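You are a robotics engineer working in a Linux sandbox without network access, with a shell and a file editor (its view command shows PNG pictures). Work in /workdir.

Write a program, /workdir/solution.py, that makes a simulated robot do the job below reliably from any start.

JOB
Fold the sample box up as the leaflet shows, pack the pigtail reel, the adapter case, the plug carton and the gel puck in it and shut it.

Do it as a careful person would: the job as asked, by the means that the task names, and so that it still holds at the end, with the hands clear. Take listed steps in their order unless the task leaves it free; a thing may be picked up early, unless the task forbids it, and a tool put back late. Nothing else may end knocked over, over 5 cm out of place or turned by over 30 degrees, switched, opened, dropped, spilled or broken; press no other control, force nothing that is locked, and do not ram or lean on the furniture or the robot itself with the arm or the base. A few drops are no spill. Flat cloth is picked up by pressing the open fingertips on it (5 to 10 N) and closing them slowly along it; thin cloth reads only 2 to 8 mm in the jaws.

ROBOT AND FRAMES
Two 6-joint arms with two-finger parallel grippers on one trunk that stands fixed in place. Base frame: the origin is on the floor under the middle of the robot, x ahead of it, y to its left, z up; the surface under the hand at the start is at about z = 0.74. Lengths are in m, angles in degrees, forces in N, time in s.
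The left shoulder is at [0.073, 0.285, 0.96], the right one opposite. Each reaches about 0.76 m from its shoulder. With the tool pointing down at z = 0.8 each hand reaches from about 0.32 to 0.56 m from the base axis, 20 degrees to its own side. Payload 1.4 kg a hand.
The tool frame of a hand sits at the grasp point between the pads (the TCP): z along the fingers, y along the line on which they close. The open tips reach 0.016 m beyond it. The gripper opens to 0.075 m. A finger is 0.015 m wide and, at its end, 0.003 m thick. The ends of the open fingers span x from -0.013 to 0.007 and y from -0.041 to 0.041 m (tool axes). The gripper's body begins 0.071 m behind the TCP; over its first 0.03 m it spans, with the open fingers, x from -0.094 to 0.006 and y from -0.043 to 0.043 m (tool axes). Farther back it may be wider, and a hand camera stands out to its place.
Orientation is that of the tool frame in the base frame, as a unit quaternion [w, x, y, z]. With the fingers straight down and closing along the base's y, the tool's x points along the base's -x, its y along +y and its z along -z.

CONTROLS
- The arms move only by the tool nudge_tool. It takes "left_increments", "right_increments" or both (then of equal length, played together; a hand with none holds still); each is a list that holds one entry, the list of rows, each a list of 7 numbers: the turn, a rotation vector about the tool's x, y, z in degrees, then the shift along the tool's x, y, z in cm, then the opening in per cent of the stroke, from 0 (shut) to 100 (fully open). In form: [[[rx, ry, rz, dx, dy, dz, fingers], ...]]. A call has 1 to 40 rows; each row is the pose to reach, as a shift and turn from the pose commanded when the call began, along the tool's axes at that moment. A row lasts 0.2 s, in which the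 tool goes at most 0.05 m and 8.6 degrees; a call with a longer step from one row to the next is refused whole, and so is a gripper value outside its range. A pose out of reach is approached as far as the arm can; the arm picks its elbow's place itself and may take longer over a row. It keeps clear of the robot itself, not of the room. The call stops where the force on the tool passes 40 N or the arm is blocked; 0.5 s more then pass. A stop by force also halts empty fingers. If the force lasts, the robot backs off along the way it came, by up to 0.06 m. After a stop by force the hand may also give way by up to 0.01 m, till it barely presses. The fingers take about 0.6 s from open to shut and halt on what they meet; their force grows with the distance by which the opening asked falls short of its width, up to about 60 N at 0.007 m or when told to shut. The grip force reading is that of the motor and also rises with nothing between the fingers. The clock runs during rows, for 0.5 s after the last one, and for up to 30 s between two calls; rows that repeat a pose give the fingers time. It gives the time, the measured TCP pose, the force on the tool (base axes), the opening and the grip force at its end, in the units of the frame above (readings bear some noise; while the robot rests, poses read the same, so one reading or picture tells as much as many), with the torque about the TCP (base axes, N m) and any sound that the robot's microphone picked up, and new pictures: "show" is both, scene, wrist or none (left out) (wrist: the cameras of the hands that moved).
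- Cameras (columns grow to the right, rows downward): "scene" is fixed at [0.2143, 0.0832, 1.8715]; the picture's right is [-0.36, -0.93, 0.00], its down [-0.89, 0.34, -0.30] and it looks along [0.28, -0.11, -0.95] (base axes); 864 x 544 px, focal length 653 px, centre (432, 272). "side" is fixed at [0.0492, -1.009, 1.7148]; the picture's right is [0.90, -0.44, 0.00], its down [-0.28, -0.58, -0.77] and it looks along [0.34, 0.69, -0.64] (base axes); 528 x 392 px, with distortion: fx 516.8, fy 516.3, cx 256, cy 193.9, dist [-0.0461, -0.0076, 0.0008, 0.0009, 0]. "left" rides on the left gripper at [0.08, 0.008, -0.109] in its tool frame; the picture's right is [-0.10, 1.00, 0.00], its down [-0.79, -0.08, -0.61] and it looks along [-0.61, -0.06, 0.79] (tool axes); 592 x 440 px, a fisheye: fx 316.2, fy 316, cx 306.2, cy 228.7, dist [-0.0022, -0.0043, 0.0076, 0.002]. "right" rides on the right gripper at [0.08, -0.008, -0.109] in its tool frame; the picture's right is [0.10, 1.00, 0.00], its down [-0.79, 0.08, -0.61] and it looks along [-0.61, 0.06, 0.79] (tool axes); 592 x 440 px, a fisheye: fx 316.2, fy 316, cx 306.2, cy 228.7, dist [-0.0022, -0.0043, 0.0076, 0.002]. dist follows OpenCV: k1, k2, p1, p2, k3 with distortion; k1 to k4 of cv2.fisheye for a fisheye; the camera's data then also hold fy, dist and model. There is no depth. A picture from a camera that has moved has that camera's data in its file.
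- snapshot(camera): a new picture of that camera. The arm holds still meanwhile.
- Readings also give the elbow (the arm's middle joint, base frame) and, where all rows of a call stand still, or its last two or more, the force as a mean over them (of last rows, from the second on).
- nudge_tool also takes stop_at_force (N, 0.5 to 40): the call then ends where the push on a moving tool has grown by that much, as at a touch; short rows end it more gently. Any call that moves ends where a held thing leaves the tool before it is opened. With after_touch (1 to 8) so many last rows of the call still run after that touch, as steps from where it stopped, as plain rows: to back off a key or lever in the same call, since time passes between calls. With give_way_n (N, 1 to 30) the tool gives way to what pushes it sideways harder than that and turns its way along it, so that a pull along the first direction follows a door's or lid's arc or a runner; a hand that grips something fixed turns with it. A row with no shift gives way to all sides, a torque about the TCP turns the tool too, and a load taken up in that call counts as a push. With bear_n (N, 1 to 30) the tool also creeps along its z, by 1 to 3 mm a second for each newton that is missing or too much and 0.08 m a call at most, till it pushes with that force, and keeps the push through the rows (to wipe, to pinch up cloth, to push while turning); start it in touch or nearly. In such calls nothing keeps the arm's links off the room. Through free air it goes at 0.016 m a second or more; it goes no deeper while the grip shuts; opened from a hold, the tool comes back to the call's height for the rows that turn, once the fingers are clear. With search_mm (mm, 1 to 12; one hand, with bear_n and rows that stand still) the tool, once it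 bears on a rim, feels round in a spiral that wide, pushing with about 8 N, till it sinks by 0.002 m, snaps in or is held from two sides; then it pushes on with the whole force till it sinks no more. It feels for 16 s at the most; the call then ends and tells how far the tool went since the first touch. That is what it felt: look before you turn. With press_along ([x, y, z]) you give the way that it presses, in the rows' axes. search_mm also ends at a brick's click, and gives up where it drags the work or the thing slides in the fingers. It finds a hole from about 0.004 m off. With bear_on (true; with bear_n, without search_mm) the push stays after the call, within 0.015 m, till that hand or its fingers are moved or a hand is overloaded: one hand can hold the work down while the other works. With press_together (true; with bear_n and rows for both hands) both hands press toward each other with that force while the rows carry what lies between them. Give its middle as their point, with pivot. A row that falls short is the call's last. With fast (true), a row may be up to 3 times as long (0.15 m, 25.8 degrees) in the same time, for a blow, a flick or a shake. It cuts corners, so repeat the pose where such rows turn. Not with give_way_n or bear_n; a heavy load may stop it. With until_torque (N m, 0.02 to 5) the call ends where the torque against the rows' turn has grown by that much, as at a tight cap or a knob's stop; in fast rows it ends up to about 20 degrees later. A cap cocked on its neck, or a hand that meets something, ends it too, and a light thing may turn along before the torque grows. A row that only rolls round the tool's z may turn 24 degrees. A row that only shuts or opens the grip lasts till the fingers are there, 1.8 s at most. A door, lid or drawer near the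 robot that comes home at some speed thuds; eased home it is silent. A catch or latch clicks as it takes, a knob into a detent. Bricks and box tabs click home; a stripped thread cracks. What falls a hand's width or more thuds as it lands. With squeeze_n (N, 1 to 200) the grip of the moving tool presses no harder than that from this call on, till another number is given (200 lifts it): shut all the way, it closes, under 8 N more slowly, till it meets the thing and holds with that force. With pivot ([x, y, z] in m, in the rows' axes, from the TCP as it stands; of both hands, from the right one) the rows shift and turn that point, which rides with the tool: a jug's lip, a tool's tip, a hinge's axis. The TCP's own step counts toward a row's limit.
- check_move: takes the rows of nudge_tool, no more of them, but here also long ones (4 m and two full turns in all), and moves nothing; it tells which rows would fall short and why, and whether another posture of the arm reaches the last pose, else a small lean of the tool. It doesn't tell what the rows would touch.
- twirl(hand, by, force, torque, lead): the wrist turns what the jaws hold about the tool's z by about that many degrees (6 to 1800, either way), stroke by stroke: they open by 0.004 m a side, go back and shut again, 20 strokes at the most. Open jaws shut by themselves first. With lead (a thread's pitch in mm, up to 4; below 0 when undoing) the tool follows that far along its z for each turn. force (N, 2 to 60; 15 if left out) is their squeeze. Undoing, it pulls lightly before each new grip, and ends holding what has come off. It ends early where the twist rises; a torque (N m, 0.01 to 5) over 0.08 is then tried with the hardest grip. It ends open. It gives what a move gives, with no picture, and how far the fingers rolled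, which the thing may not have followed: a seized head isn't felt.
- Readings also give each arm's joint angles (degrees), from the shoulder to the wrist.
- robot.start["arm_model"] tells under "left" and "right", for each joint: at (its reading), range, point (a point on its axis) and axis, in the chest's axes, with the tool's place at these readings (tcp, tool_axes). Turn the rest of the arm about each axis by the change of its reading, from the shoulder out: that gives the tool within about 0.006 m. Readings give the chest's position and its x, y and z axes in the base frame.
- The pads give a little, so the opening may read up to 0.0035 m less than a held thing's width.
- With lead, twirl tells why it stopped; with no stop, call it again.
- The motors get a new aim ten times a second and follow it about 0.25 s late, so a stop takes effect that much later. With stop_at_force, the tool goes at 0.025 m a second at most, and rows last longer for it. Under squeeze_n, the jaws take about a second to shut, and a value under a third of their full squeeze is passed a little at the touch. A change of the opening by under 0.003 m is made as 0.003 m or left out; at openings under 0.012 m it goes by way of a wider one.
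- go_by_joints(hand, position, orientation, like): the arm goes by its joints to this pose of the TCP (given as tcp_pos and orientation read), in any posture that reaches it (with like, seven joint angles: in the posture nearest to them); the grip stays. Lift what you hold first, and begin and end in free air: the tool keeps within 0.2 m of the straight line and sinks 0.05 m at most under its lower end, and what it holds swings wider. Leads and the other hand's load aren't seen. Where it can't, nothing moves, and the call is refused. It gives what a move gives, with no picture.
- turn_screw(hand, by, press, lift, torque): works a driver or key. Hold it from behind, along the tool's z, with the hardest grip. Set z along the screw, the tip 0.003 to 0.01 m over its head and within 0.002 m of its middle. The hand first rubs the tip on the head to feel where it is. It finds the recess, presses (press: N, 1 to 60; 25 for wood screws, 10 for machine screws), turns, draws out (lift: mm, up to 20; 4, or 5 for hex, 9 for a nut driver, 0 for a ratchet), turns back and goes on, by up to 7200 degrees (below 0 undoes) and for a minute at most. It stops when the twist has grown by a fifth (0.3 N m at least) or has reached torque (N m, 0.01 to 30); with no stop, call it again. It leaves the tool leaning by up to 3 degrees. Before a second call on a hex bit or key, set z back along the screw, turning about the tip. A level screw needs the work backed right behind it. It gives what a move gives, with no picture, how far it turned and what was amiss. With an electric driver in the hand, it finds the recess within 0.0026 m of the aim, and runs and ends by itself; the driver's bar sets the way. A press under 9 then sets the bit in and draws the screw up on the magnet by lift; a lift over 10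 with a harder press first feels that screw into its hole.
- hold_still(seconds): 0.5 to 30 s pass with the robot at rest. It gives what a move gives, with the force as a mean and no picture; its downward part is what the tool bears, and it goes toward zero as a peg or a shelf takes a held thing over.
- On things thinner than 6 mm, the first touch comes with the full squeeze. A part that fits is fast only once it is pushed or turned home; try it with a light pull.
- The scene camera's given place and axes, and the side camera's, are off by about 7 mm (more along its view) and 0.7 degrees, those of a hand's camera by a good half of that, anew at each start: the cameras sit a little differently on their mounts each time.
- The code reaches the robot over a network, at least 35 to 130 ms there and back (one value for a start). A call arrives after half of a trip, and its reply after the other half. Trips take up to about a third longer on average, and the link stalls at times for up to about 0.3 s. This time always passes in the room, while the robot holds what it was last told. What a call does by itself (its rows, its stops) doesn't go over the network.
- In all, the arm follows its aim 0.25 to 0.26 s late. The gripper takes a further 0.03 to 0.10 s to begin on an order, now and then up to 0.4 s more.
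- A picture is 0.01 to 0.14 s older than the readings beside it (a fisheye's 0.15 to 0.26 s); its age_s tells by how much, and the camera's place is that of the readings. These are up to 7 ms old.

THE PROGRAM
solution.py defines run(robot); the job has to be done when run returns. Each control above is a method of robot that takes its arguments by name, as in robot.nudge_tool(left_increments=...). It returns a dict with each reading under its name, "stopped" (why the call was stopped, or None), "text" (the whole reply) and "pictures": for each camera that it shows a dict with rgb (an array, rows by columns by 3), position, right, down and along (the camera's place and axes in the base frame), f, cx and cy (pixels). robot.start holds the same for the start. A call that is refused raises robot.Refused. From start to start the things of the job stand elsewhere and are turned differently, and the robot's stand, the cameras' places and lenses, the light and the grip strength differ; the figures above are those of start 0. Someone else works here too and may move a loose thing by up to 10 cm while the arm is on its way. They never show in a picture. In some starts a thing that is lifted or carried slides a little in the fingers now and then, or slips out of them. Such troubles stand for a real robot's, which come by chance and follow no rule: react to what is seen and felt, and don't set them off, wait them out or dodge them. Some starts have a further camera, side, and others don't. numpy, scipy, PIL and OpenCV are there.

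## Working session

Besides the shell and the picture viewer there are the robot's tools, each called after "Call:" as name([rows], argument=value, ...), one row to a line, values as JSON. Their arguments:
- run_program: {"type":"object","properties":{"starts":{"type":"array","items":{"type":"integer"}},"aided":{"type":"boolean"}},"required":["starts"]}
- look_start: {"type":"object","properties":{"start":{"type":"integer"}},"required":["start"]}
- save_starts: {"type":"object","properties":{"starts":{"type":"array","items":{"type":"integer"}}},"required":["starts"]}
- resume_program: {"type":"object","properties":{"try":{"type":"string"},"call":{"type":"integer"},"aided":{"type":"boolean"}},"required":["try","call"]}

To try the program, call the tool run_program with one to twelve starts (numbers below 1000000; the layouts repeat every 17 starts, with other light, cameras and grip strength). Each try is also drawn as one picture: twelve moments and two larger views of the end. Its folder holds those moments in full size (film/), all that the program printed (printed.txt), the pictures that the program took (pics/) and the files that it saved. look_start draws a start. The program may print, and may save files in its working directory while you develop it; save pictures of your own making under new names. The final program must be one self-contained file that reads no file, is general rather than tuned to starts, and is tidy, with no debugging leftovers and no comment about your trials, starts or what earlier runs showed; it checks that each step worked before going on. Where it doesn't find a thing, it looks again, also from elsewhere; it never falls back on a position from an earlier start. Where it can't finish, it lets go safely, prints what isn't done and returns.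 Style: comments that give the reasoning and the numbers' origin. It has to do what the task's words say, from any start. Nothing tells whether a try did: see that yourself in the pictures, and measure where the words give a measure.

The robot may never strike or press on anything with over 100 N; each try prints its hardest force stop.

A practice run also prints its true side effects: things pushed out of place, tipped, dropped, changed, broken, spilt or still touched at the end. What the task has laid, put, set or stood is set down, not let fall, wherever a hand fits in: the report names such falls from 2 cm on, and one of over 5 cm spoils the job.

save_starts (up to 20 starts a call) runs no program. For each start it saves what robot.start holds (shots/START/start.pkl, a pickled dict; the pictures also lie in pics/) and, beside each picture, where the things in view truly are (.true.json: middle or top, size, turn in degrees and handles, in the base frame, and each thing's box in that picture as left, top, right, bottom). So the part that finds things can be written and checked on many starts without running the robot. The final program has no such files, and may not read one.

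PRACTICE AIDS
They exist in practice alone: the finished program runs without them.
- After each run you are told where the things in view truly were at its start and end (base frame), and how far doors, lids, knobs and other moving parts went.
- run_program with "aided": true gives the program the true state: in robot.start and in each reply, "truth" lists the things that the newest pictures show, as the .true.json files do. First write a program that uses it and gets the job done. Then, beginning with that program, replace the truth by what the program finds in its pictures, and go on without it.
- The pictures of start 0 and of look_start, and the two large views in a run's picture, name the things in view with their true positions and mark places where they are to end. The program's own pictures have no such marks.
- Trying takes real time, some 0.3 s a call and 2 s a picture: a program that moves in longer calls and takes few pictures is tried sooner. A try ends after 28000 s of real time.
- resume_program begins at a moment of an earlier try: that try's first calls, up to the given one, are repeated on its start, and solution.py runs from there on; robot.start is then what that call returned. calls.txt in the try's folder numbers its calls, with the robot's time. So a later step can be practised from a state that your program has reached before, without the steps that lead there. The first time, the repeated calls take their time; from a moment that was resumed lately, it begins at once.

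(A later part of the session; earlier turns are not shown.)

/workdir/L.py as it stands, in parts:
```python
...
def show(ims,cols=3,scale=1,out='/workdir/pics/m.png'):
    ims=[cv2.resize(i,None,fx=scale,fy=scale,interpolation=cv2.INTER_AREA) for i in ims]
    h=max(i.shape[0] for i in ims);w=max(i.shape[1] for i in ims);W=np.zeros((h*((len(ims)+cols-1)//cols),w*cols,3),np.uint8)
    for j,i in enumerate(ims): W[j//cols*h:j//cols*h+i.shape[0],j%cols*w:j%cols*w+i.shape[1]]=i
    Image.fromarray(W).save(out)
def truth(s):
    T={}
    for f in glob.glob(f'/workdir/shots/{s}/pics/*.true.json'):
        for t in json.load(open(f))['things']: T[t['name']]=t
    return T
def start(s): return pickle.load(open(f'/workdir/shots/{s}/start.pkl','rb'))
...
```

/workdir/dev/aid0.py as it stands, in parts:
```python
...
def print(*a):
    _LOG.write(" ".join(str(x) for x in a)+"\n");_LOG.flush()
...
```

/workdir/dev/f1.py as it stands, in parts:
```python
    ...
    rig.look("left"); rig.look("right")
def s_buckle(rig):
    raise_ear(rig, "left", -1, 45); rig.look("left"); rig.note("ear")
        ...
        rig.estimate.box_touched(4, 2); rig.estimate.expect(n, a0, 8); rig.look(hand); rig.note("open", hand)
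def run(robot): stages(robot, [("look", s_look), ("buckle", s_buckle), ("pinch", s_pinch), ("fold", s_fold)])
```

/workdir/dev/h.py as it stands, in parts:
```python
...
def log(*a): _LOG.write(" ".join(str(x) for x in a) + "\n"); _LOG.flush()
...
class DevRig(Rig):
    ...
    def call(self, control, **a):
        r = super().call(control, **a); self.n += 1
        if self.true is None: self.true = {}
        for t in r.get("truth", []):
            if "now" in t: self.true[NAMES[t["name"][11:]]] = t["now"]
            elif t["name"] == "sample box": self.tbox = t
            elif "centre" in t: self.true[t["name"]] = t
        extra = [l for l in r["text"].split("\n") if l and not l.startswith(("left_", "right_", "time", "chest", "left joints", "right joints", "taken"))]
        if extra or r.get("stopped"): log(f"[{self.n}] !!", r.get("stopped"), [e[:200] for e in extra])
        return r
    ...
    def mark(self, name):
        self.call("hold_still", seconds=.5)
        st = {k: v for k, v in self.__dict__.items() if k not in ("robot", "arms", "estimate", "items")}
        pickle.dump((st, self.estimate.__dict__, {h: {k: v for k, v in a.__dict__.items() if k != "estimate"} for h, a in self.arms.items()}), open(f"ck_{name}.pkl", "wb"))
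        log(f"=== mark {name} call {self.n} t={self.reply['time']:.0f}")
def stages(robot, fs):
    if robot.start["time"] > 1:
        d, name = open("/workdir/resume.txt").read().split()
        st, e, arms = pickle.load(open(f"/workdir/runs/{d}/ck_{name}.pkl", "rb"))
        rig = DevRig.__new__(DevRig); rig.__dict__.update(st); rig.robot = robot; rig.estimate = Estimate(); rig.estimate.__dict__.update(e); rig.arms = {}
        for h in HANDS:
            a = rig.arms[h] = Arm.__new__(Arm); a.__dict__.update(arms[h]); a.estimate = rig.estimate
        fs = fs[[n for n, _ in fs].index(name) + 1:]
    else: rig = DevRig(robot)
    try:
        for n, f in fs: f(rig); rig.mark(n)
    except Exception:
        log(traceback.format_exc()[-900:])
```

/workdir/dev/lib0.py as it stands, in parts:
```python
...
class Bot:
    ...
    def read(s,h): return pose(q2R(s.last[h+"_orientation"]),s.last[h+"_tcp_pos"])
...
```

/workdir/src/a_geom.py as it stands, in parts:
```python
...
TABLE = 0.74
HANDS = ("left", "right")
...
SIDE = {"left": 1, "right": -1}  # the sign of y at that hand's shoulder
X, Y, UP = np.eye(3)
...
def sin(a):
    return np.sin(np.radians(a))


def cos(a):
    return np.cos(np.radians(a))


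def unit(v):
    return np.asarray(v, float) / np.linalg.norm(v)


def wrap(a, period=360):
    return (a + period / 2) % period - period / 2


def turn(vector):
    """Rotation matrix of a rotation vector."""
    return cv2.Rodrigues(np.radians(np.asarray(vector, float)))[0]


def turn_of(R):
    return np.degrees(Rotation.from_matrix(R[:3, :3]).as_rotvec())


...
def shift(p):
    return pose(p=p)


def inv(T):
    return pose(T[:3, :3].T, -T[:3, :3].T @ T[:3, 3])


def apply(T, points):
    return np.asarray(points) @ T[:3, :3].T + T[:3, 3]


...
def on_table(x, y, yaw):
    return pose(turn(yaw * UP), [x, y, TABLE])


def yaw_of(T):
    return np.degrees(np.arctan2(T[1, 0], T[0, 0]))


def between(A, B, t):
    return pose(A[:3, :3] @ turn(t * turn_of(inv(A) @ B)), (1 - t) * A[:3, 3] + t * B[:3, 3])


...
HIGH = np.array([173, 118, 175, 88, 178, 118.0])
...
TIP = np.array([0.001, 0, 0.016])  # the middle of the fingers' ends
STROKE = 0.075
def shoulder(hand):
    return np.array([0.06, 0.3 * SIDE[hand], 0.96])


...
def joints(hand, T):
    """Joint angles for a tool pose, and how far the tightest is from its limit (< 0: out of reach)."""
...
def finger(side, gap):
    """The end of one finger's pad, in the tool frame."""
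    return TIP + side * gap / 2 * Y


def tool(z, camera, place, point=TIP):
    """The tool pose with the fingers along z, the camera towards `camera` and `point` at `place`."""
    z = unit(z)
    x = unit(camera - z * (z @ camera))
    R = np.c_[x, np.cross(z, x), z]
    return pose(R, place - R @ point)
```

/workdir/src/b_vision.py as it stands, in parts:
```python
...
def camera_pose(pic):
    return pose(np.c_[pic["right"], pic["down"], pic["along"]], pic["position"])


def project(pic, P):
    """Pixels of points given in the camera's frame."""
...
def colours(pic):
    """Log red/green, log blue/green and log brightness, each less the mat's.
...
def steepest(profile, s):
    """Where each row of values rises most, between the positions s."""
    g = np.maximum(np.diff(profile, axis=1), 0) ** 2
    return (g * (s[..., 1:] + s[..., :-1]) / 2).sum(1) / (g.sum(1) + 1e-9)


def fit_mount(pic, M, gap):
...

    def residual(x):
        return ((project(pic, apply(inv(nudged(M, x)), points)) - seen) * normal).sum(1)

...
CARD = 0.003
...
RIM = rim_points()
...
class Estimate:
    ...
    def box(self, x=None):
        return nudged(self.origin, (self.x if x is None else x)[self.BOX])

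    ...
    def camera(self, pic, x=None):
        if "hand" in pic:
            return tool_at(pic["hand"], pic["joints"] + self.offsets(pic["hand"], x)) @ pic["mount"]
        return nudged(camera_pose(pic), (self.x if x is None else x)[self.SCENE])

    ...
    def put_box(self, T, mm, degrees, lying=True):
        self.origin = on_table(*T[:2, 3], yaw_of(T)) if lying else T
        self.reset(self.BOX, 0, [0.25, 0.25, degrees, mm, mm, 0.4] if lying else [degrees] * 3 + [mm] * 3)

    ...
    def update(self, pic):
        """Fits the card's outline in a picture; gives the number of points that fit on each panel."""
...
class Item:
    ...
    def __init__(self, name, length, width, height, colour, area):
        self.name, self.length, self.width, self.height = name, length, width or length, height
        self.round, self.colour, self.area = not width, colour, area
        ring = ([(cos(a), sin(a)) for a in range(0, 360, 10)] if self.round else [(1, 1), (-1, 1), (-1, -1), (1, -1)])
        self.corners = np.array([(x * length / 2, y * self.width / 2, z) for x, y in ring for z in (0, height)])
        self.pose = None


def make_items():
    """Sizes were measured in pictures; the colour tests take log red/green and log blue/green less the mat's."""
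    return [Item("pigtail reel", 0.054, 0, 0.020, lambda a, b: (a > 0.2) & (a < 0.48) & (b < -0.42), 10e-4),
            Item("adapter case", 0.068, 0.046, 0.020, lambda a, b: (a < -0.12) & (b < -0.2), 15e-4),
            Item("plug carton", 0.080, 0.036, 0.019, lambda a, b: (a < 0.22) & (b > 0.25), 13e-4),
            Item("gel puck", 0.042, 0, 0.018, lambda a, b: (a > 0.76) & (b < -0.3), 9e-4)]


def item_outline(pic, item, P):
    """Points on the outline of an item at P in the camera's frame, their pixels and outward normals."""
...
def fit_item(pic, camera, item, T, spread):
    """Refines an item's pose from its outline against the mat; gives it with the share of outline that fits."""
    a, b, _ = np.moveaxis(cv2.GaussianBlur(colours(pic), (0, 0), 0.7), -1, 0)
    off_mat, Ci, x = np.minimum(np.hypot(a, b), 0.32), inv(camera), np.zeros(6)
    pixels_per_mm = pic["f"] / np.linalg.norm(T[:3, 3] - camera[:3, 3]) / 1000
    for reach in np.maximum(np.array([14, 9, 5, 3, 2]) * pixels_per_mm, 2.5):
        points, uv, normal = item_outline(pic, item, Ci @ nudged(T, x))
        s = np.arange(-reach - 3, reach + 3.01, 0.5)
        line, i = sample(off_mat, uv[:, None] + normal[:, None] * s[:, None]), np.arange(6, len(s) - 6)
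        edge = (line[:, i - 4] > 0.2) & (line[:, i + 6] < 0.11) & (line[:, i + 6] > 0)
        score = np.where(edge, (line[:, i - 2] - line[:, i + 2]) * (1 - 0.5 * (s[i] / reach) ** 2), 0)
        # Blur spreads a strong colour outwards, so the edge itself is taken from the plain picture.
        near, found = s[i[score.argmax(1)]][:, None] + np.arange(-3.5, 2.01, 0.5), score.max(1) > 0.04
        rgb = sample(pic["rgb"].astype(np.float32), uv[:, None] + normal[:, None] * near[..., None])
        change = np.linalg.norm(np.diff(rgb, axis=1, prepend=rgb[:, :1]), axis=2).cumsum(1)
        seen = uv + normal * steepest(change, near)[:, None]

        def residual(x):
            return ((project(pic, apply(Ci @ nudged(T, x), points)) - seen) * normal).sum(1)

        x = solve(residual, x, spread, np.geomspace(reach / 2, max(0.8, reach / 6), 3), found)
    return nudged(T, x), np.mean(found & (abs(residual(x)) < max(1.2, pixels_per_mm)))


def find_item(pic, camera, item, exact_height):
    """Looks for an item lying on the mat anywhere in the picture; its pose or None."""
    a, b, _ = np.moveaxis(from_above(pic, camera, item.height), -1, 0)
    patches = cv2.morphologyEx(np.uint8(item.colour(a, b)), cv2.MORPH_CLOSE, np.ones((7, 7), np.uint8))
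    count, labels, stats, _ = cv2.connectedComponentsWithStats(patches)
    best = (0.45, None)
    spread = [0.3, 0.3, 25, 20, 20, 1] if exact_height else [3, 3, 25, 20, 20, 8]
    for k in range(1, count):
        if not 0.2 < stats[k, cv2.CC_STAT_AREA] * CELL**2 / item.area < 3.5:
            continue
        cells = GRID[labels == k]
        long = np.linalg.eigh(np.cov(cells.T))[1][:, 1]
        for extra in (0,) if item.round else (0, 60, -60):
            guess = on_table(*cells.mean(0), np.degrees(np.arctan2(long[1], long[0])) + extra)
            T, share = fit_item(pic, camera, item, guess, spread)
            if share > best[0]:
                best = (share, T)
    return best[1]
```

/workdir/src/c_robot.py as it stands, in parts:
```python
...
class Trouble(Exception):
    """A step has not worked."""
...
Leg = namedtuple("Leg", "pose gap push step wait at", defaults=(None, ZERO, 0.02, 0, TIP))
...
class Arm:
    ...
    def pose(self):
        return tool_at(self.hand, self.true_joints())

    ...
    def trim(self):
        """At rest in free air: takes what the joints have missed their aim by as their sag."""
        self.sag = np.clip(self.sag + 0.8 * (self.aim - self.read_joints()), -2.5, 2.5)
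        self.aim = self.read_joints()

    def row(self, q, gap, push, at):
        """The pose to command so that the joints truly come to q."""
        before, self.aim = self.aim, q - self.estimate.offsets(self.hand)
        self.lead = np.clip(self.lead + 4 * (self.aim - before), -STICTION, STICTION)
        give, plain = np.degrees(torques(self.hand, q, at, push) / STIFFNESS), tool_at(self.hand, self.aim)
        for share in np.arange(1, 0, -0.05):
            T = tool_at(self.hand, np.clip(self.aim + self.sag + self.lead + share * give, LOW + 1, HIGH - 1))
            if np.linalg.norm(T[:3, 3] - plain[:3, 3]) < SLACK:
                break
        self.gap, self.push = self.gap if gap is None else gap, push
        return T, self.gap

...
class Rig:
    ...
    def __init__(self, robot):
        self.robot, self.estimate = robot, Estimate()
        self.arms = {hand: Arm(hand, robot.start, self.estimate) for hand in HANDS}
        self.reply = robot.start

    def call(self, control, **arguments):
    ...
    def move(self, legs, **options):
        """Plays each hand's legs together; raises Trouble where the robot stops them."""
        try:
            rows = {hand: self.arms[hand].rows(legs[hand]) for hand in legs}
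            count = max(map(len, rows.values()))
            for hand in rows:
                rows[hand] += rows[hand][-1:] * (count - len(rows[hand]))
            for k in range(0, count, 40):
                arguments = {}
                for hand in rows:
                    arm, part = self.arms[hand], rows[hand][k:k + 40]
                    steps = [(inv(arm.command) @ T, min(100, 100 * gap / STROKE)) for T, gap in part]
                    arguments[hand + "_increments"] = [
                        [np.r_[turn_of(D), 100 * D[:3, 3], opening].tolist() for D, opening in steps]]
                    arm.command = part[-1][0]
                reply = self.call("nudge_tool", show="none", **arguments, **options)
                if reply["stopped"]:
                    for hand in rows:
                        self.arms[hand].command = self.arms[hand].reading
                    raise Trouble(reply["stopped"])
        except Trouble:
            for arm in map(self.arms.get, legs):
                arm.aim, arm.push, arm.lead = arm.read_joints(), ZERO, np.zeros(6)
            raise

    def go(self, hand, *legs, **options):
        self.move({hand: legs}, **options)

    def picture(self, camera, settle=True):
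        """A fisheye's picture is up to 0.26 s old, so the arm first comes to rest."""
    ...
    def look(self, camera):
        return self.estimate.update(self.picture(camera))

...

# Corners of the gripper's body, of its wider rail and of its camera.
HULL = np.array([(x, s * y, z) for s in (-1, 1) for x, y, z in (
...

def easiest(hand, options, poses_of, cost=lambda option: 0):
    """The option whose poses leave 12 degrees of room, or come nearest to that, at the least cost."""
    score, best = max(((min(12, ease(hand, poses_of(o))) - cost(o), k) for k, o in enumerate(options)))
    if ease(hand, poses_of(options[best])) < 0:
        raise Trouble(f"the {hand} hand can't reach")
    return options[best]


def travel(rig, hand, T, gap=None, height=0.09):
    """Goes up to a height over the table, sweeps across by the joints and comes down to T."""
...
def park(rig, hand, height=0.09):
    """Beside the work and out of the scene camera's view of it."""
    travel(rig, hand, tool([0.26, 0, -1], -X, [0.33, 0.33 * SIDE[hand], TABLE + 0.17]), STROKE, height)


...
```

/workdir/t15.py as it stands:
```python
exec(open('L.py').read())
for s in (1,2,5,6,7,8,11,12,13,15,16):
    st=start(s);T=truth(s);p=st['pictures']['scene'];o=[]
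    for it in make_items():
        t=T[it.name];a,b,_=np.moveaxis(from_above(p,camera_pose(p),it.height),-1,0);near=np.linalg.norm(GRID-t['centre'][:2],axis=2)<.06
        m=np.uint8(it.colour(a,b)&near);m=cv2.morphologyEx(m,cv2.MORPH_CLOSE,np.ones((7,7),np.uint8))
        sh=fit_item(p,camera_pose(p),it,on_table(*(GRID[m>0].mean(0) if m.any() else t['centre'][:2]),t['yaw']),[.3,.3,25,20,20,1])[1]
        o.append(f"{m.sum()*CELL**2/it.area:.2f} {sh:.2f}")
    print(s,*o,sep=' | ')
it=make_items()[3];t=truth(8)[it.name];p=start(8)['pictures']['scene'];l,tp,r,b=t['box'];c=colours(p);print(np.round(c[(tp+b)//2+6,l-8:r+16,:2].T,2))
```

```bash
cd /workdir; python3 - <<'E'
s=open('src/c_robot.py').read()
s=s.replace('''                if reply["stopped"]:
                    for hand in rows:
                        self.arms[hand].command = self.arms[hand].reading
                    raise Trouble(reply["stopped"])''','''                if reply["stopped"] or "out of reach" in reply["text"]:
                    for hand in rows:
                        self.arms[hand].command = self.arms[hand].reading
                    raise Trouble(reply["stopped"] or "an arm fell short of its pose")''')
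s=s.replace("LOW + 1, HIGH - 1","LOW + 2, HIGH - 2")
open('src/c_robot.py','w').write(s)
s=open('src/b_vision.py').read()
a=s.index("        # Blur spreads a strong");b=s.index("        def residual(x):\n            return ((project(pic, apply(Ci @")
s=s[:a]+'''        window, found = i[score.argmax(1)][:, None] + np.arange(-4, 5), score.max(1) > 0.04
        seen = uv + normal * steepest(-np.take_along_axis(line, window, 1), s[window])[:, None]

'''+s[b:]
s=s.replace("(abs(residual(x)) < max(1.2, pixels_per_mm))","(abs(residual(x)) < max(2.0, 1.5 * pixels_per_mm))")
open('src/b_vision.py','w').write(s)
E
python3 t15.py | head -11; python3 - <<'E'
exec(open('/workdir/L.py').read())
for s in range(17):
    T=truth(s);o=[]
    for n in ('sample box','pigtail reel','plug carton','adapter case','gel puck'):
        if n not in T: o.append('-');continue
        t=T[n];c=np.array(t['centre']);h='left' if n[0]=='p' else 'right';d=(c-shoulder(h))[:2]
        o.append(f"{c[0]:.2f},{c[1]:+.2f}"+(f" y{t['yaw']:.0f}" if n[0]=='s' else f" r{np.hypot(*d):.2f}")+(f" a{wrap(t['yaw']-np.degrees(np.arctan2(d[1],d[0])),180):+.0f}" if n[1] in 'ld' else ''))
    print(s,*o,sep=' | ')
print(open('/workdir/runs/018_start8/sag.txt').read() if 0 else '')
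E
```

```text
1 | 1.00 1.00 | 1.17 1.00 | 0.29 0.22 | 0.60 0.57
2 | 1.30 1.00 | 1.15 1.00 | 0.71 0.37 | 1.01 0.30
5 | 1.84 1.00 | 1.29 1.00 | 1.41 1.00 | 1.05 0.45
6 | 1.39 1.00 | 1.30 0.98 | 1.28 0.87 | 0.79 0.66
7 | 1.38 1.00 | 1.33 1.00 | 1.35 1.00 | 1.25 0.45
8 | 0.16 0.34 | 1.33 0.98 | 0.95 0.89 | 0.84 0.59
11 | 0.68 0.66 | 1.43 1.00 | 1.04 1.00 | 0.80 0.66
12 | 1.37 1.00 | 1.30 0.98 | 1.24 1.00 | 1.02 0.55
13 | 1.64 1.00 | 0.00 0.04 | 1.11 0.87 | 1.03 0.98
15 | 1.31 1.00 | 0.01 0.00 | 1.01 1.00 | 0.49 0.55
16 | 1.61 1.00 | 1.35 1.00 | 1.42 1.00 | 1.08 1.00
0 | 0.45,-0.21 y54 | 0.55,+0.10 r0.53 | 0.38,+0.17 r0.34 a+0 | 0.53,-0.44 r0.49 a+29 | 0.67,-0.26 r0.62
1 | 0.44,-0.01 y-73 | 0.51,+0.22 r0.46 | 0.36,+0.27 r0.31 a+40 | 0.56,-0.19 r0.52 a+42 | 0.50,-0.32 r0.44
2 | 0.42,-0.09 y-99 | 0.40,+0.24 r0.35 | 0.32,+0.15 r0.30 a+61 | 0.57,-0.29 r0.51 a+20 | 0.41,-0.31 r0.36
3 | 0.44,-0.00 y-111 | 0.44,+0.24 r0.39 | 0.51,+0.40 r0.46 a+20 | 0.43,-0.38 r0.38 a+5 | 0.65,-0.26 r0.59
4 | 0.46,-0.12 y71 | 0.42,+0.24 r0.37 | 0.35,+0.10 r0.35 a+13 | 0.39,-0.46 r0.37 a-73 | 0.23,-0.30 r0.17
5 | 0.41,+0.19 y-144 | 0.54,+0.43 r0.49 | 0.40,+0.44 r0.37 a-24 | 0.53,-0.16 r0.49 a-10 | 0.51,-0.26 r0.45
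6 | 0.40,+0.06 y-121 | 0.66,+0.16 r0.62 | 0.34,+0.41 r0.30 a-73 | 0.55,-0.33 r0.49 a+57 | 0.45,-0.27 r0.39
7 | 0.37,-0.05 y-63 | 0.51,+0.29 r0.45 | 0.42,+0.21 r0.37 a+84 | 0.55,-0.23 r0.49 a+77 | 0.29,-0.28 r0.23
8 | 0.41,-0.03 y-89 | 0.48,+0.31 r0.42 | 0.27,+0.21 r0.23 a+7 | 0.58,-0.23 r0.52 a+51 | 0.45,-0.28 r0.39
9 | 0.35,+0.04 y-78 | 0.47,+0.40 r0.43 | 0.28,+0.24 r0.23 a-5 | 0.53,-0.19 r0.48 a-89 | 0.44,-0.24 r0.39
10 | 0.47,-0.09 y-123 | 0.55,+0.11 r0.53 | 0.45,+0.20 r0.40 a-24 | 0.48,-0.34 r0.42 a-67 | 0.40,-0.35 r0.34
11 | 0.44,-0.09 y-111 | 0.31,+0.14 r0.30 | 0.48,+0.10 r0.46 a+4 | 0.42,-0.49 r0.41 a-9 | 0.51,-0.33 r0.45
12 | 0.37,-0.14 y-65 | 0.40,+0.17 r0.36 | 0.35,+0.07 r0.37 a-32 | 0.53,-0.33 r0.47 a-47 | 0.45,-0.31 r0.39
13 | 0.34,-0.07 y-90 | 0.51,+0.26 r0.45 | 0.25,+0.15 r0.25 a-42 | 0.43,-0.28 r0.37 a+12 | 0.23,-0.27 r0.17
14 | 0.50,+0.05 y88 | 0.45,+0.32 r0.39 | 0.34,+0.27 r0.28 a+47 | 0.39,-0.26 r0.33 a+43 | 0.49,-0.14 r0.46
15 | 0.44,-0.01 y-107 | 0.54,+0.18 r0.49 | 0.42,+0.19 r0.38 a+2 | 0.48,-0.26 r0.42 a+11 | 0.35,-0.30 r0.29
16 | 0.44,+0.06 y-79 | 0.58,+0.30 r0.52 | 0.31,+0.24 r0.26 a-25 | 0.45,-0.14 r0.42 a+85 | 0.68,-0.11 r0.65
```

```bash
cd /workdir; python3 - <<'E'
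exec(open('/workdir/L.py').read())
ims=[]
for s in (2,5,7,12,16,13):
    p=start(s)['pictures']['scene'];it=make_items()[3];t=truth(s)[it.name]
    T,sh=fit_item(p,camera_pose(p),it,on_table(*t['centre'][:2],0),[.3,.3,25,20,20,1])
    pts,uv,n=item_outline(p,it,inv(camera_pose(p))@T);c=uv.mean(0).astype(int)
    im=cv2.resize(p['rgb'][c[1]-22:c[1]+22,c[0]-22:c[0]+22],None,fx=5,fy=5,interpolation=cv2.INTER_NEAREST).copy()
    for u in uv: cv2.circle(im,tuple(((u-c+22)*5).astype(int)),1,(255,255,0),-1)
    ims.append(im);a,b,_=colours(p)[c[1]+3,c[0]:c[0]+22].T;print(np.hypot(a,b).round(2))
show(ims,6)
E
```

```text
[0.36 0.38 0.38 0.39 0.41 0.41 0.62 0.91 1.01 1.04 0.84 0.44 0.17 0.07 0.05 0.04 0.04 0.03 0.06 0.05 0.01 0.01]
[0.4  0.4  0.41 0.43 0.45 0.44 0.46 0.6  0.92 0.99 0.92 0.65 0.29 0.1  0.06 0.04 0.03 0.04 0.03 0.03 0.03 0.02]
[0.43 0.41 0.43 0.43 0.45 0.45 1.13 1.31 1.31 1.18 1.47 1.38 1.16 1.02 0.71 0.32 0.08 0.01 0.01 0.03 0.02 0.02]
[0.47 0.46 0.45 0.45 0.44 0.43 0.44 0.45 0.52 0.73 1.07 1.22 1.2  1.17 1.34 1.14 0.88 0.56 0.26 0.07 0.03 0.01]
[0.4  0.38 0.41 0.38 0.4  1.16 1.24 1.3  1.18 0.9  0.79 0.25 0.04 0.02 0.02 0.03 0.02 0.01 0.02 0.02 0.02 0.02]
[0.42 0.38 0.39 0.39 0.41 0.38 0.37 0.38 0.4  0.47 0.87 0.95 0.88 0.81 0.45 0.12 0.04 0.02 0.02 0.02 0.03 0.06]
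```

View /workdir/pics/m.png

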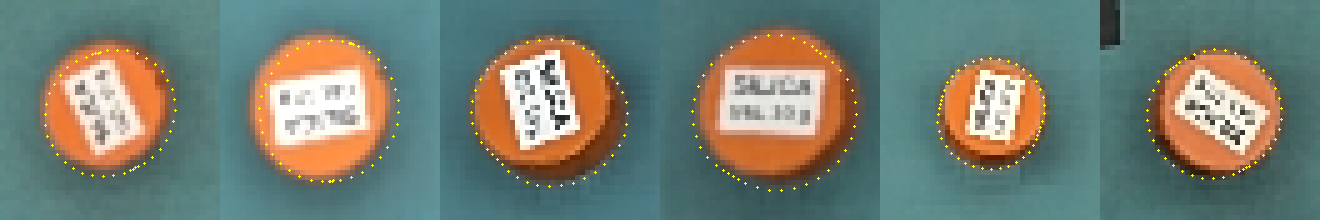

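```bash
cd /workdir; python3 - <<'E'
s=open('src/b_vision.py').read()
s=s.replace("off_mat, Ci, x = np.minimum(np.hypot(a, b), 0.32), inv(camera), np.zeros(6)","off_mat, Ci, x = np.hypot(a, b), inv(camera), np.zeros(6)")
s=s.replace("        score = np.where(edge, (line[:, i - 2] - line[:, i + 2]) * (1 - 0.5 * (s[i] / reach) ** 2), 0)\n        window, found = i[score.argmax(1)][:, None] + np.arange(-4, 5), score.max(1) > 0.04",
"        fall = np.minimum(line[:, i - 2], 0.32) - line[:, i + 2]\n        score = np.where(edge, fall * (1 - 0.5 * (s[i] / reach) ** 2), 0)\n        window, found = i[score.argmax(1)][:, None] + np.arange(-6, 4), score.max(1) > 0.04")
open('src/b_vision.py','w').write(s)
E
cat > t14.py <<'E'
exec(open('L.py').read())
for s in range(17):
    st=start(s);T=truth(s);p=st['pictures']['scene'];o=[]
    for it in make_items():
        P=find_item(p,camera_pose(p),it,True);t=T[it.name]
        o.append("-" if P is None else f"{np.round((P[:2,3]-t['centre'][:2])*1000)}"+("" if it.round else f" {wrap(yaw_of(P)-t['yaw'],180):.0f}")+f" {fit_item(p,camera_pose(p),it,P,[.3,.3,25,20,20,1])[1]:.2f}")
    print(s,*o,sep=' | ')
E
python3 t14.py
```

```text
0 | [ 8. -6.] 1.00 | - | [10. -5.] 0 1.00 | [ 9. -7.] 1.00
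1 | [14.  5.] 0.73 | [9. 5.] -1 1.00 | - | [7. 6.] 1.00
2 | [-8. -5.] 1.00 | [-18.  -4.] -2 1.00 | [-9. -2.] -0 0.56 | [-18.   0.] 1.00
3 | [-13.   8.] 0.70 | [-7.  4.] 1 0.87 | [-8.  9.] 0 1.00 | [-6.  6.] 1.00
4 | - | - | [-0. 19.] 1 0.70 | [ 1. 18.] 1.00
5 | [7. 7.] 1.00 | [7. 2.] -0 1.00 | [6. 7.] 0 1.00 | [7. 2.] 0.00
6 | [-9. -1.] 0.95 | [-12.   2.] -1 0.94 | [-5.  3.] -2 0.87 | [-11.   2.] 1.00
7 | [ 5. -2.] 0.00 | [ 3. -5.] -2 0.89 | [ 4. -2.] -0 1.00 | [ 3. -3.] 1.00
8 | - | [ 3. 13.] 0 0.98 | [ 2. 11.] 1 0.89 | [ 4. 11.] 1.00
9 | - | [12. -9.] -0 0.57 | [ 7. -4.] 0 1.00 | [ 12. -10.] 0.55
10 | - | [12. -4.] 1 1.00 | [ 5. -3.] 1 1.00 | [12. -4.] 1.00
11 | [ 0. -7.] 0.61 | [ 2. -6.] 1 0.98 | [ 4. -1.] -1 1.00 | [ 3. -1.] 1.00
12 | [-1. 10.] 0.80 | [-0.  8.] 1 0.67 | [-2. 10.] 1 1.00 | [-1.  9.] 1.00
13 | [-3. -2.] 1.00 | - | [-1. -1.] -0 0.87 | [-2.  0.] 1.00
14 | [-4. -6.] 0.95 | [  0. -11.] 6 0.48 | - | [-2. -8.] 0.68
15 | [ -8. -12.] 1.00 | - | [ -6. -12.] -0 1.00 | [-11. -14.] 0.57
16 | [-11. -11.] 1.00 | [-11.  -7.] 0 1.00 | [-9. -7.] -1 1.00 | [-13. -10.] 1.00
```

```bash
cd /workdir; python3 - <<'E'
exec(open('/workdir/L.py').read())
for s,k in ((5,3),(7,0)):
    p=start(s)['pictures']['scene'];it=make_items()[k];P=find_item(p,camera_pose(p),it,True)
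    T,sh=fit_item(p,camera_pose(p),it,P,[.3,.3,25,20,20,1]);print(P[:3,3],T[:3,3],turn_of(P),turn_of(T),sh)
E
sed -n '/^def solve/,/^def steepest/p;/^def fit_item/,/^def find_item/p' src/b_vision.py
```

```text
[ 0.512 -0.256  0.74 ] [ 0.512 -0.256  0.74 ] [ -0.056  -0.062 155.29 ] [ -0.123  -0.125 165.85 ] 0.0
[0.513 0.289 0.74 ] [0.513 0.289 0.739] [  0.041  -0.003 123.124] [  0.07   -0.016 102.7  ] 0.0
def solve(residual, x, spread, scales, weight=1.0):
    """One robust Gauss-Newton step, with a prior of the given spread about zero."""
    r = residual(x)
    J = np.array([(residual(x + 0.01 * e) - r) / 0.01 for e in np.eye(len(x))]).T
    prior, step = 1 / np.asarray(spread, float) ** 2, np.zeros(len(x))
    for scale in scales:
        w = weight / (1 + ((r + J @ step) / scale) ** 2) / max(1.0, scale) ** 2
        step = -np.linalg.solve(J.T @ (J * w[:, None]) + np.diag(prior), J.T @ (w * r) + prior * x)
    return x + step


def steepest(profile, s):
def fit_item(pic, camera, item, T, spread):
    """Refines an item's pose from its outline against the mat; gives it with the share of outline that fits."""
    a, b, _ = np.moveaxis(cv2.GaussianBlur(colours(pic), (0, 0), 0.7), -1, 0)
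    off_mat, Ci, x = np.hypot(a, b), inv(camera), np.zeros(6)
    pixels_per_mm = pic["f"] / np.linalg.norm(T[:3, 3] - camera[:3, 3]) / 1000
    for reach in np.maximum(np.array([14, 9, 5, 3, 2]) * pixels_per_mm, 2.5):
        points, uv, normal = item_outline(pic, item, Ci @ nudged(T, x))
        s = np.arange(-reach - 3, reach + 3.01, 0.5)
        line, i = sample(off_mat, uv[:, None] + normal[:, None] * s[:, None]), np.arange(6, len(s) - 6)
        edge = (line[:, i - 4] > 0.2) & (line[:, i + 6] < 0.11) & (line[:, i + 6] > 0)
        fall = np.minimum(line[:, i - 2], 0.32) - line[:, i + 2]
        score = np.where(edge, fall * (1 - 0.5 * (s[i] / reach) ** 2), 0)
        window, found = i[score.argmax(1)][:, None] + np.arange(-6, 4), score.max(1) > 0.04
        seen = uv + normal * steepest(-np.take_along_axis(line, window, 1), s[window])[:, None]

        def residual(x):
            return ((project(pic, apply(Ci @ nudged(T, x), points)) - seen) * normal).sum(1)

        x = solve(residual, x, spread, np.geomspace(reach / 2, max(0.8, reach / 6), 3), found)
    return nudged(T, x), np.mean(found & (abs(residual(x)) < max(2.0, 1.5 * pixels_per_mm)))


def find_item(pic, camera, item, exact_height):
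```

```bash
cd /workdir; python3 - <<'E'
s=open('src/b_vision.py').read()
s=s.replace("def fit_item(pic, camera, item, T, spread):","def fit_item(pic, camera, item, T):")
s=s.replace("""    pixels_per_mm = pic["f"]""","""    # Seen from close by, its size tells the item's height better than the arm's joints do.
    tilt, height = (2, 8) if "hand" in pic else (0.3, 1)
    spread = [tilt, tilt, 0.01 if item.round else 25, 20, 20, height]
    pixels_per_mm = pic["f"]""")
s=s.replace("def find_item(pic, camera, item, exact_height):","def find_item(pic, camera, item):")
s=s.replace("    spread = [0.3, 0.3, 25, 20, 20, 1] if exact_height else [3, 3, 25, 20, 20, 8]\n","")
s=s.replace("fit_item(pic, camera, item, guess, spread)","fit_item(pic, camera, item, guess)")
s=s.replace("        self.pose = None\n","        self.pose, self.packed = None, False\n")
open('src/b_vision.py','w').write(s)
s=open('src/c_robot.py').read()
s=s.replace("        self.reply = robot.start\n","        self.reply, self.items = robot.start, make_items()\n")
a=s.index("# Corners of the gripper's");b=s.index("def easiest")
s=s[:a]+'''# Corners of the gripper's body, of its wider rail, of the wrist and of the camera.
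HULL = np.array([(x, s * y, z) for s in (-1, 1) for x, y, z in (
    (-0.094, 0.043, -0.071), (0.006, 0.043, -0.071), (-0.094, 0.055, -0.1), (0.006, 0.055, -0.1),
    (-0.085, 0.04, -0.2), (0.0, 0.04, -0.2), (0.1, 0.02, -0.1))])


def ease(hand, poses):
    """The least room along these poses, in degrees to a joint's limit or in mm round the hand's body.

    Besides the table there is the robot's own beam, which reaches to x = 0.16 and up to z = 0.855."""
    def room(T):
        x, _, z = apply(T, HULL).T
        return min(joints(hand, T)[1] - 2, 1000 * min(z.min() - TABLE - 0.006, np.maximum(x - 0.17, z - 0.865).min()))

    return min(map(room, poses))


'''+s[b:]
open('src/c_robot.py','w').write(s)
s=open('dev/h.py').read()
s=s.replace('("robot", "arms", "estimate", "items")}','("robot", "arms", "estimate", "items")}; st["_items"] = [{k: v for k, v in i.__dict__.items() if k != "colour"} for i in self.items]')
s=s.replace('rig.arms = {}\n','rig.arms = {}; rig.items = make_items()\n        for i, d in zip(rig.items, st["_items"]): i.__dict__.update(d)\n')
s=s.replace("            elif \"centre\" in t: self.true[t[\"name\"]] = t","            elif \"centre\" in t: self.true[t[\"name\"]] = t")
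open('dev/h.py','w').write(s)
E
cat > src/d_items.py <<'E'


# ---------------------------------------------------------------- the four items

GENTLE = 8  # N: holds these light things and doesn't dent the carton


def own_hand(point):
    return "left" if point[1] > 0 else "right"


def spot(rig, pic, items):
    for item in items:
        T = find_item(pic, rig.estimate.camera(pic), item)
        if T is not None:
            item.pose = T


def search(rig, items):
    """Looks for the items from above, then with each hand's camera from several places."""
    for item in items:
        item.pose = None
    for hand in HANDS:
        park(rig, hand)
    spot(rig, rig.picture("scene"), items)
    for x, y in ((0.3, 0.38), (0.45, 0.4), (0.46, 0.18), (0.3, 0.15)):
        for hand in HANDS:
            missing = [item for item in items if item.pose is None]
            if missing:
                place = np.array([x, y * SIDE[hand], TABLE + 0.2])
                outward = unit((place - shoulder(hand)) * [1, 1, 0])
                travel(rig, hand, tool(0.5 * outward - UP, -outward, place))
                spot(rig, rig.picture(hand), missing)
                park(rig, hand)
    for item in items:
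        if item.pose is None:
            raise Trouble(f"the {item.name} can't be found")


def room_at(rig, points, but):
    """How far points on the table are from the rims of the other items."""
    others = [item for item in rig.items if item is not but and not item.packed]
    return min((np.linalg.norm(np.array(points)[:, :2] - item.pose[:2, 3], axis=1).min()
                - np.linalg.norm(item.corners[0, :2]) for item in others), default=1)


def plan_grasp(rig, hand, item, goal):
    """A grip across the item's width, in its own frame, that suits both where it lies and goal."""
    def grip(option):
        yaw, lean, tilt = option
        R = turn(yaw * UP) @ turn(lean * Y) @ turn(tilt * X)
        return tool(-R[:, 2], R[:, 0], (0.005 + 0.006 * sin(abs(lean)) + item.width / 2 * sin(abs(tilt))) * UP)

    def cost(option):
        tips = [apply(item.pose @ grip(option), finger(s, STROKE)) for s in (-1, 1)]
        return abs(option[1]) / 6 + abs(option[2]) + max(0, 0.02 - room_at(rig, tips, item)) * 1000

    def poses(option):
        G = grip(option)
        return [shift(height * UP) @ T for T in (item.pose @ G, goal(G) @ G) for height in (0, 0.045)]

    yaws, tilts = (range(0, 360, 30), [0]) if item.round else ((0, 180), (0, -5, 5, -10, 10))
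    return grip(easiest(hand, [(y, a, t) for y in yaws for a in range(-48, 49, 6) for t in tilts], poses, cost))


def holds(rig, hand, item):
    return -0.006 < rig.arms[hand].gap_read - item.width < 0.004


def pick(rig, hand, item, goal):
    """Takes the item where the hand's camera now sees it; gives the grip in the item's frame."""
    arm, G = rig.arms[hand], plan_grasp(rig, hand, item, goal)
    travel(rig, hand, shift(0.04 * UP) @ item.pose @ G, STROKE)
    for _ in range(5):
        pic = rig.picture(hand)
        T = find_item(pic, rig.estimate.camera(pic), item)
        if T is None:
            raise Trouble(f"the {item.name} is no longer where it was")
        yaw = yaw_of(item.pose) + (0 if item.round else wrap(yaw_of(T) - yaw_of(item.pose), 180))
        before, item.pose = item.pose, pose(turn(yaw * UP), T[:3, 3])
        if np.linalg.norm(before[:3, 3] - T[:3, 3]) > 0.03 or abs(yaw - yaw_of(before)) > 15:
            G = plan_grasp(rig, hand, item, goal)
            travel(rig, hand, shift(0.04 * UP) @ item.pose @ G)
            continue
        above = shift(0.028 * UP) @ item.pose @ G
        if np.linalg.norm(apply(above, TIP) - apply(arm.pose(), TIP)) < 0.003:
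            break
        arm.trim()
        rig.go(hand, Leg(above))
    rig.go(hand, Leg(item.pose @ G, step=0.008), Leg(item.pose @ G, 0, wait=7), squeeze_n=GENTLE)
    if not holds(rig, hand, item):
        raise Trouble(f"the {item.name} isn't in the jaws")
    return G


def set_aside(rig, item):
    """Moves an item out of the way of the folding, keeping it low."""
    hand = own_hand(item.pose[:3, 3])
    blank = np.concatenate([apply(rig.estimate.box(), RIM[1])[:, :2]])

    def badness(place):
        room = min(room_at(rig, [place], item), np.linalg.norm(blank - place, axis=1).min() + 0.02)
        return 20 * max(0, 0.075 - room) + abs(place[0] - 0.36) + 0.3 * np.linalg.norm(place - item.pose[:2, 3])

    place = min((np.array([x, y * SIDE[hand]]) for x in np.arange(0.28, 0.5, 0.01) for y in (0.45, 0.48)), key=badness)

    def goal(G):
        """The item turned so that the hand's camera comes to face the robot."""
        return on_table(*place, 180 - yaw_of(G))

    G = pick(rig, hand, item, goal)
    A, B = item.pose @ G, goal(G) @ G
    height = 0.014 if room_at(rig, np.linspace(item.pose[:2, 3], place, 20), item) > 0.055 else 0.034
    item.pose = None
    rig.go(hand, Leg(shift(height * UP) @ A, step=0.008),
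           Leg(joints(hand, shift(height * UP) @ B)[0], step=0.025), Leg(B, push=-2 * UP, step=0.006))
    if not holds(rig, hand, item):
        raise Trouble(f"the {item.name} has slipped")
    rig.go(hand, Leg(B, STROKE, wait=2), Leg(shift(0.05 * UP) @ B))
    item.pose = goal(G)


def slide_blank(rig, goal):
    """Draws the flat blank to goal with both hands: fingers grip card (0.8) better than the mat does (0.5)."""
    start = rig.estimate.box()
    swing = wrap(yaw_of(goal) - yaw_of(start))
    points = {hand: apply(inv(start), start[:3, 3] + turn(-swing / 2 * UP) @ (0.11 * SIDE[hand] * Y) + CARD * UP)
              for hand in HANDS}

    def touching(hand, B, pitch, height=0.001):
        place = apply(B, points[hand]) + height * UP
        outward = unit((place - shoulder(hand)) * [1, 1, 0])
        return tool(outward * sin(pitch) - UP * cos(pitch) - 0.2 * SIDE[hand] * Y, -outward, place)

    pitch = {hand: easiest(hand, range(-10, 50, 4), lambda a: [touching(hand, B, a, 0.03) for B in (start, goal)],
                           lambda a: abs(a) / 6) for hand in HANDS}
    for hand in HANDS:
        travel(rig, hand, touching(hand, start, pitch[hand], 0.02), 0)
    start = rig.estimate.box()
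    legs = {}
    for hand in HANDS:
        path = [touching(hand, between(start, goal, t), pitch[hand]) for t in np.linspace(0, 1, 13)]
        drag = unit(path[-1][:3, 3] - path[0][:3, 3])
        legs[hand] = [Leg(path[0], step=0.01), Leg(path[0], push=-10 * UP, wait=1),
                      *[Leg(T, push=4 * drag - 10 * UP, step=0.03) for T in path[1:]],
                      Leg(path[-1], push=-10 * UP, wait=1), Leg(path[-1]), Leg(shift(0.05 * UP) @ path[-1])]
    rig.move(legs)
    rig.estimate.put_box(goal, 12, 4)
E
python3 - <<'E'
s=open('/workdir/dev/f1.py').read()
a=s.index('def s_buckle')
s=s[:a]+'''def s_items(rig):
    spot(rig, rig.picture("scene"), rig.items)
    missing = [i for i in rig.items if i.pose is None]
    if missing: log("search", [i.name for i in missing]); search(rig, missing)
    for item in sorted(rig.items, key=lambda i: -abs(i.pose[1, 3])):
        if abs(item.pose[1, 3]) < .43:
            set_aside(rig, item); log(item.name, item.pose[:2, 3], rig.arms[own_hand(item.pose[:3, 3])].sag)
def s_slide(rig):
    for h in HANDS: park(rig, h)
    rig.look("scene")
    slide_blank(rig, on_table(.40, .05, 90 * np.sign(yaw_of(rig.estimate.box()))))
    for h in HANDS: rig.look(h)
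    for h in HANDS: park(rig, h)
    rig.look("scene")
'''+s[a:]
s=s.replace('("buckle", s_buckle)','("items", s_items), ("slide", s_slide), ("buckle", s_buckle)')
open('/workdir/dev/f1.py','w').write(s)
E
./mk f1
```

```text
(no output)
```

Call:
run_program(starts=[8], aided=true)

```text
start 8: the program ran to its end; ended at 194 s after 140 calls; force stops 0; side effects: none; picture: runs/020_start8/film.png
truly, at the start (base frame, m): sample box middle [0.405, -0.031, 0.741], turned -89.0 degrees; pigtail reel middle [0.48, 0.312, 0.75], turned 4.0 degrees; sample box inside top [0.406, -0.031, 0.743], turned -89.0 degrees; adapter case middle [0.579, -0.227, 0.75], turned -121.0 degrees; plug carton middle [0.269, 0.209, 0.749], turned -17.0 degrees; gel puck middle [0.45, -0.275, 0.749], turned 174.0 degrees; sample box left front ear middle [0.302, 0.082, 0.741], turned to -0.0 degrees (shut 90.0, open 0.0); sample box left side middle [0.403, 0.083, 0.741], turned to 0.0 degrees (shut 90.0, open 0.0); sample box front wall middle [0.305, -0.032, 0.741], turned to -0.0 degrees (shut 90.0, open 0.0); sample box wall top middle [0.279, -0.032, 0.741], turned to -0.0 degrees (shut 90.0, open 0.0); sample box inner wall middle [0.254, -0.032, 0.741], turned to 0.0 degrees (shut 90.0, open 0.0); sample box left back ear middle [0.502, 0.084, 0.741], turned to 0.0 degrees (shut 90.0, open 0.0); sample box back wall middle [0.504, -0.03, 0.741], turned to -0.0 degrees (shut 90.0, open 0.0); sample box right front ear middle [0.304, -0.146, 0.741], turned to -0.0 degrees (shut 90.0, open 0.0); sample box left lid wing middle [0.6, 0.076, 0.741], turned to 0.0 degrees (shut 90.0, open 0.0); sample box right side middle [0.406, -0.145, 0.741], turned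 to 0.0 degrees (shut 90.0, open 0.0)
truly, at the end (base frame, m): sample box middle [0.381, 0.022, 0.742], turned -85.0 degrees; pigtail reel middle [0.355, 0.446, 0.75], turned 17.0 degrees; sample box inside top [0.383, 0.022, 0.743], turned -85.0 degrees; adapter case middle [0.453, -0.444, 0.75], turned 179.0 degrees; plug carton middle [0.461, 0.48, 0.749], turned 0.0 degrees; gel puck middle [0.366, -0.446, 0.749], turned 83.0 degrees; sample box left side middle [0.371, 0.136, 0.742], turned to 0.0 degrees (shut 90.0, open 0.0); sample box left back ear middle [0.469, 0.145, 0.742], turned to 1.8 degrees (shut 90.0, open 0.0); sample box back wall middle [0.48, 0.031, 0.742], turned to -0.0 degrees (shut 90.0, open 0.0); sample box left front ear middle [0.269, 0.127, 0.742], turned to 0.1 degrees (shut 90.0, open 0.0); sample box front wall middle [0.282, 0.013, 0.742], turned to 0.1 degrees (shut 90.0, open 0.0); sample box left lid wing middle [0.567, 0.144, 0.742], turned to 0.0 degrees (shut 90.0, open 0.0); sample box wall top middle [0.256, 0.011, 0.742], turned to 0.0 degrees (shut 90.0, open 0.0); sample box lid middle [0.573, 0.04, 0.742], turned to 0.0 degrees (shut 90.0, open 0.0); sample box inner wall middle [0.231, 0.009, 0.742], turned to 0.0 degrees (shut 90.0, open 0.0); sample box right side middle [0.391, -0.091, 0.742], turned to 0.0 degrees (shut 90.0, open 0.0)
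truly, parts that move: sample box left front ear turns from 90 (shut) to 0 (open) degrees: -0 at the start, -0 to 0.1 on the way, 0.1 at the end; sample box left side turns from 90 (shut) to 0 (open) degrees: 0 at the start, 0 to 0.7 on the way, 0 at the end; sample box front wall turns from 90 (shut) to 0 (open) degrees: -0 at the start, -0 to 0.1 on the way, 0.1 at the end; sample box wall top turns from 90 (shut) to 0 (open) degrees: -0 at the start, -0 to -0 on the way, 0 at the end; sample box inner wall turns from 90 (shut) to 0 (open) degrees: 0 at the start, 0 to 0 on the way, 0 at the end; sample box left back ear turns from 90 (shut) to 0 (open) degrees: 0 at the start, 0 to 1.8 on the way, 1.8 at the end; sample box back wall turns from 90 (shut) to 0 (open) degrees: -0 at the start, -0 to -0 on the way, -0 at the end; sample box right front ear turns from 90 (shut) to 0 (open) degrees: -0 at the start, -0 to 0.2 on the way, 0.2 at the end
```

```bash
cd /workdir; ./lg
```

```text
[5] look left n175 l tip[-362  -73  169] miss[ 0 -2  0][0 0 0] g75.0 F[0 2 0] box 0.405 -0.031 0 y-89 t0 e[4 3 0]-0 
[7] look right n175 r tip[295 -81 163] miss[-1  0 -2][0 0 0] g75.0 F[0 1 0] box 0.405 -0.031 0 y-89 t0 e[-1  1  0]-0 
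=== mark look call 8 t=8
pigtail reel [0.36 0.45] [-0.085 -0.952  0.764 -0.082 -0.16   0.109]
gel puck [ 0.36 -0.45] [-0.025 -0.405 -0.099  0.079 -0.193  0.032]
adapter case [ 0.46 -0.45] [-0.299 -1.111  1.219 -0.717 -0.004  0.246]
plug carton [0.46 0.48] [-0.089 -0.743 -0.166  0.449  0.162  0.194]
=== mark items call 52 t=84
[55] look scene n290  box 0.405 -0.031 0 y-89 t0 e[-1  1  0]-0 
[60] look left n209 l tip[-128    0   56] miss[1 1 5][ 0 -1  0] g0.0 F[ 0  0 -1] box 0.402 0.029 1 y-90 t0 e[ 1  6 -1]0 
[62] look right n228 r tip[101   1  61] miss[4 0 2][ 0  0 -1] g0.0 F[1 1 0] box 0.402 0.029 1 y-90 t0 e[-4  3 -1]-0 
[65] look scene n281  box 0.402 0.029 1 y-90 t0 e[-3 -1 -1]-0 
=== mark slide call 66 t=109
[69] look left n186 l tip[-117   97   18] miss[-1 -1  6][0 0 0] g69.1 F[1 1 0] box 0.402 0.029 1 y-90 t0 e[-2 -2 -1]-0 
[72] look left n187 l tip[-115  100   19] miss[0 0 5][0 0 0] g69.1 F[-2 -2 -1] box 0.402 0.029 1 y-90 t0 e[-1 -3 -1]-0 
[75] look left n190 l tip[-114  103   15] miss[2 4 0][0 0 0] g69.1 F[-2 -4  1] box 0.402 0.029 1 y-90 t0 e[-1 -3 -1]-0 
[80] buckled: l tip[-116   71   12] miss[ -2 -16 -15][-4  0 -1] g29.6 F[1 1 6] box 0.396 0.029 1 y-90 t0 e[ 5 -3 -1]-0 
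[83] look left n145 l tip[-114   95   67] miss[1 1 2][0 0 0] g67.2 F[ 0  0 -1] box 0.394 0.030 1 y-90 t0 e[ 5 -3 -1]0 E-+=1/13
[84] ear: box 0.394 0.030 1 y-90 t0 e[ 5 -3 -1]0 E-+=1/13
=== mark buckle call 85 t=129
[89] look right n178 r tip[122   3  19] miss[ 3 -4  1][0 0 0] g60.1 F[0 0 1] box 0.394 0.030 1 y-90 t0 e[ 1 -4 -1]-0 E-+=1/13
[92] look right n175 r tip[115   1  17] miss[0 0 1][0 0 0] g60.1 F[-1  1  1] box 0.394 0.030 1 y-90 t0 e[ 1 -4 -1]-0 E-+=1/13
[95] look left n138 l tip[-150  101   26] miss[-2 -3 -4][-1  0  0] g25.2 F[0 0 0] box 0.394 0.030 0 y-90 t0 e[ 1 -3  0]-1 E-+=1/4
[98] look left n134 l tip[-144  112   26] miss[2 7 3][1 0 0] g25.2 F[ 0 -2  0] box 0.394 0.030 0 y-90 t0 e[ 1 -3  0]-1 E-+=1/4
[101] look left n137 l tip[-144  104   20] miss[-1 -1 -2][0 0 0] g25.2 F[0 0 1] box 0.394 0.030 0 y-90 t0 e[ 1 -3  0]-1 E-+=1/4
[105] look left n132 l tip[-129  106   12] miss[-12   1  -1][0 0 2] g25.2 F[-5  2  1] box 0.395 0.029 0 y-90 t0 e[ 0 -2  0]-1 E-+=1/4
[106] in: l tip[-129  106   12] miss[-12   1  -1][0 0 2] g25.2 F[-5  2  1] box 0.395 0.029 0 y-90 t0 e[ 0 -2  0]-1 E-+=1/4
[108] along: l tip[-125   53   14] miss[-18  24  -3][6 3 2] g25.4 F[-5  4 -1] box 0.384 0.024 1 y-85 t0 e[11  3 -1]-6 E-+=2/4
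[110] pinched: l tip[-120   29    5] miss[-10  -1  -9][1 3 1] g0.0 F[ 0 -1  0] box 0.383 0.021 0 y-85 t0 e[12  6  0]-6 E-+=2/4
[114] look left n97 l tip[-121   35    5] miss[-11  -2  -9][1 3 1] g0.0 F[0 0 2] box 0.383 0.021 1 y-85 t0 e[10  5 -1]-5 S-=1/35 E-+=2/4
=== mark pinch call 115 t=164
[117] at 65: l tip[-104   17   10] miss[ -4 -11 -11][-2  0 -1] g0.0 F[ 0  0 -1] box 0.382 0.021 1 y-85 t0 e[11  5 -1]-5 S-=0/35 E-+=2/4
[120] look left n96 l tip[-107   30   16] miss[  0 -11   0][-2 -1  0] g29.8 F[1 0 2] box 0.382 0.021 1 y-85 t0 e[ 6  5 -1]-3 S-=-0/40 E-+=2/4
[121] open: l tip[-107   30   16] miss[  0 -11   0][-2 -1  0] g29.8 F[1 0 2] box 0.382 0.021 1 y-85 t0 e[ 6  5 -1]-3 S-=-0/40 E-+=2/4
[123] at 90: l tip[-91  21  15] miss[ 0 -8 -7][-1 -1 -1] g0.0 F[-1 -2  0] box 0.382 0.021 1 y-85 t0 e[ 6  5 -1]-3 S-=-0/40 E-+=2/4
[126] look left n118 l tip[-111   30   14] miss[-5 -8 -6][-1  0  0] g30.0 F[2 2 0] box 0.382 0.021 1 y-85 t0 e[ 1  1 -1]-1 S-=-0/65 E-+=2/4
[127] open: l tip[-111   30   14] miss[-5 -8 -6][-1  0  0] g30.0 F[2 2 0] box 0.382 0.021 1 y-85 t0 e[ 1  1 -1]-1 S-=-0/65 E-+=2/4
[129] at 105: l tip[-80  26  13] miss[  4  -4 -11][-1 -2 -1] g0.0 F[-1 -2 -1] box 0.382 0.021 1 y-85 t0 e[ 1  1 -1]-1 S-=-0/65 E-+=2/4
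[132] look left n108 l tip[-105   27   18] miss[-6 -5 -4][-1  0  0] g30.0 F[0 0 0] box 0.382 0.021 1 y-85 t0 e[ 0 -1 -1]-0 S-=-0/77 E-+=2/4
[133] open: l tip[-105   27   18] miss[-6 -5 -4][-1  0  0] g30.0 F[0 0 0] box 0.382 0.021 1 y-85 t0 e[ 0 -1 -1]-0 S-=-0/77 E-+=2/4
[135] at 120: l tip[-73  27   8] miss[  6  -3 -13][-1 -2  1] g0.0 F[-2 -2  0] box 0.382 0.021 1 y-85 t0 e[ 0 -1 -1]-0 S-=-0/77 E-+=2/4
[138] look left n93 l tip[-94  26  18] miss[-5 -5 -4][-1  0  0] g30.0 F[1 1 0] box 0.381 0.022 1 y-85 t0 e[-1 -1 -1]-0 S-=0/95 E-+=2/4
[139] open: l tip[-94  26  18] miss[-5 -5 -4][-1  0  0] g30.0 F[1 1 0] box 0.381 0.022 1 y-85 t0 e[-1 -1 -1]-0 S-=0/95 E-+=2/4
=== mark fold call 140 t=194
```

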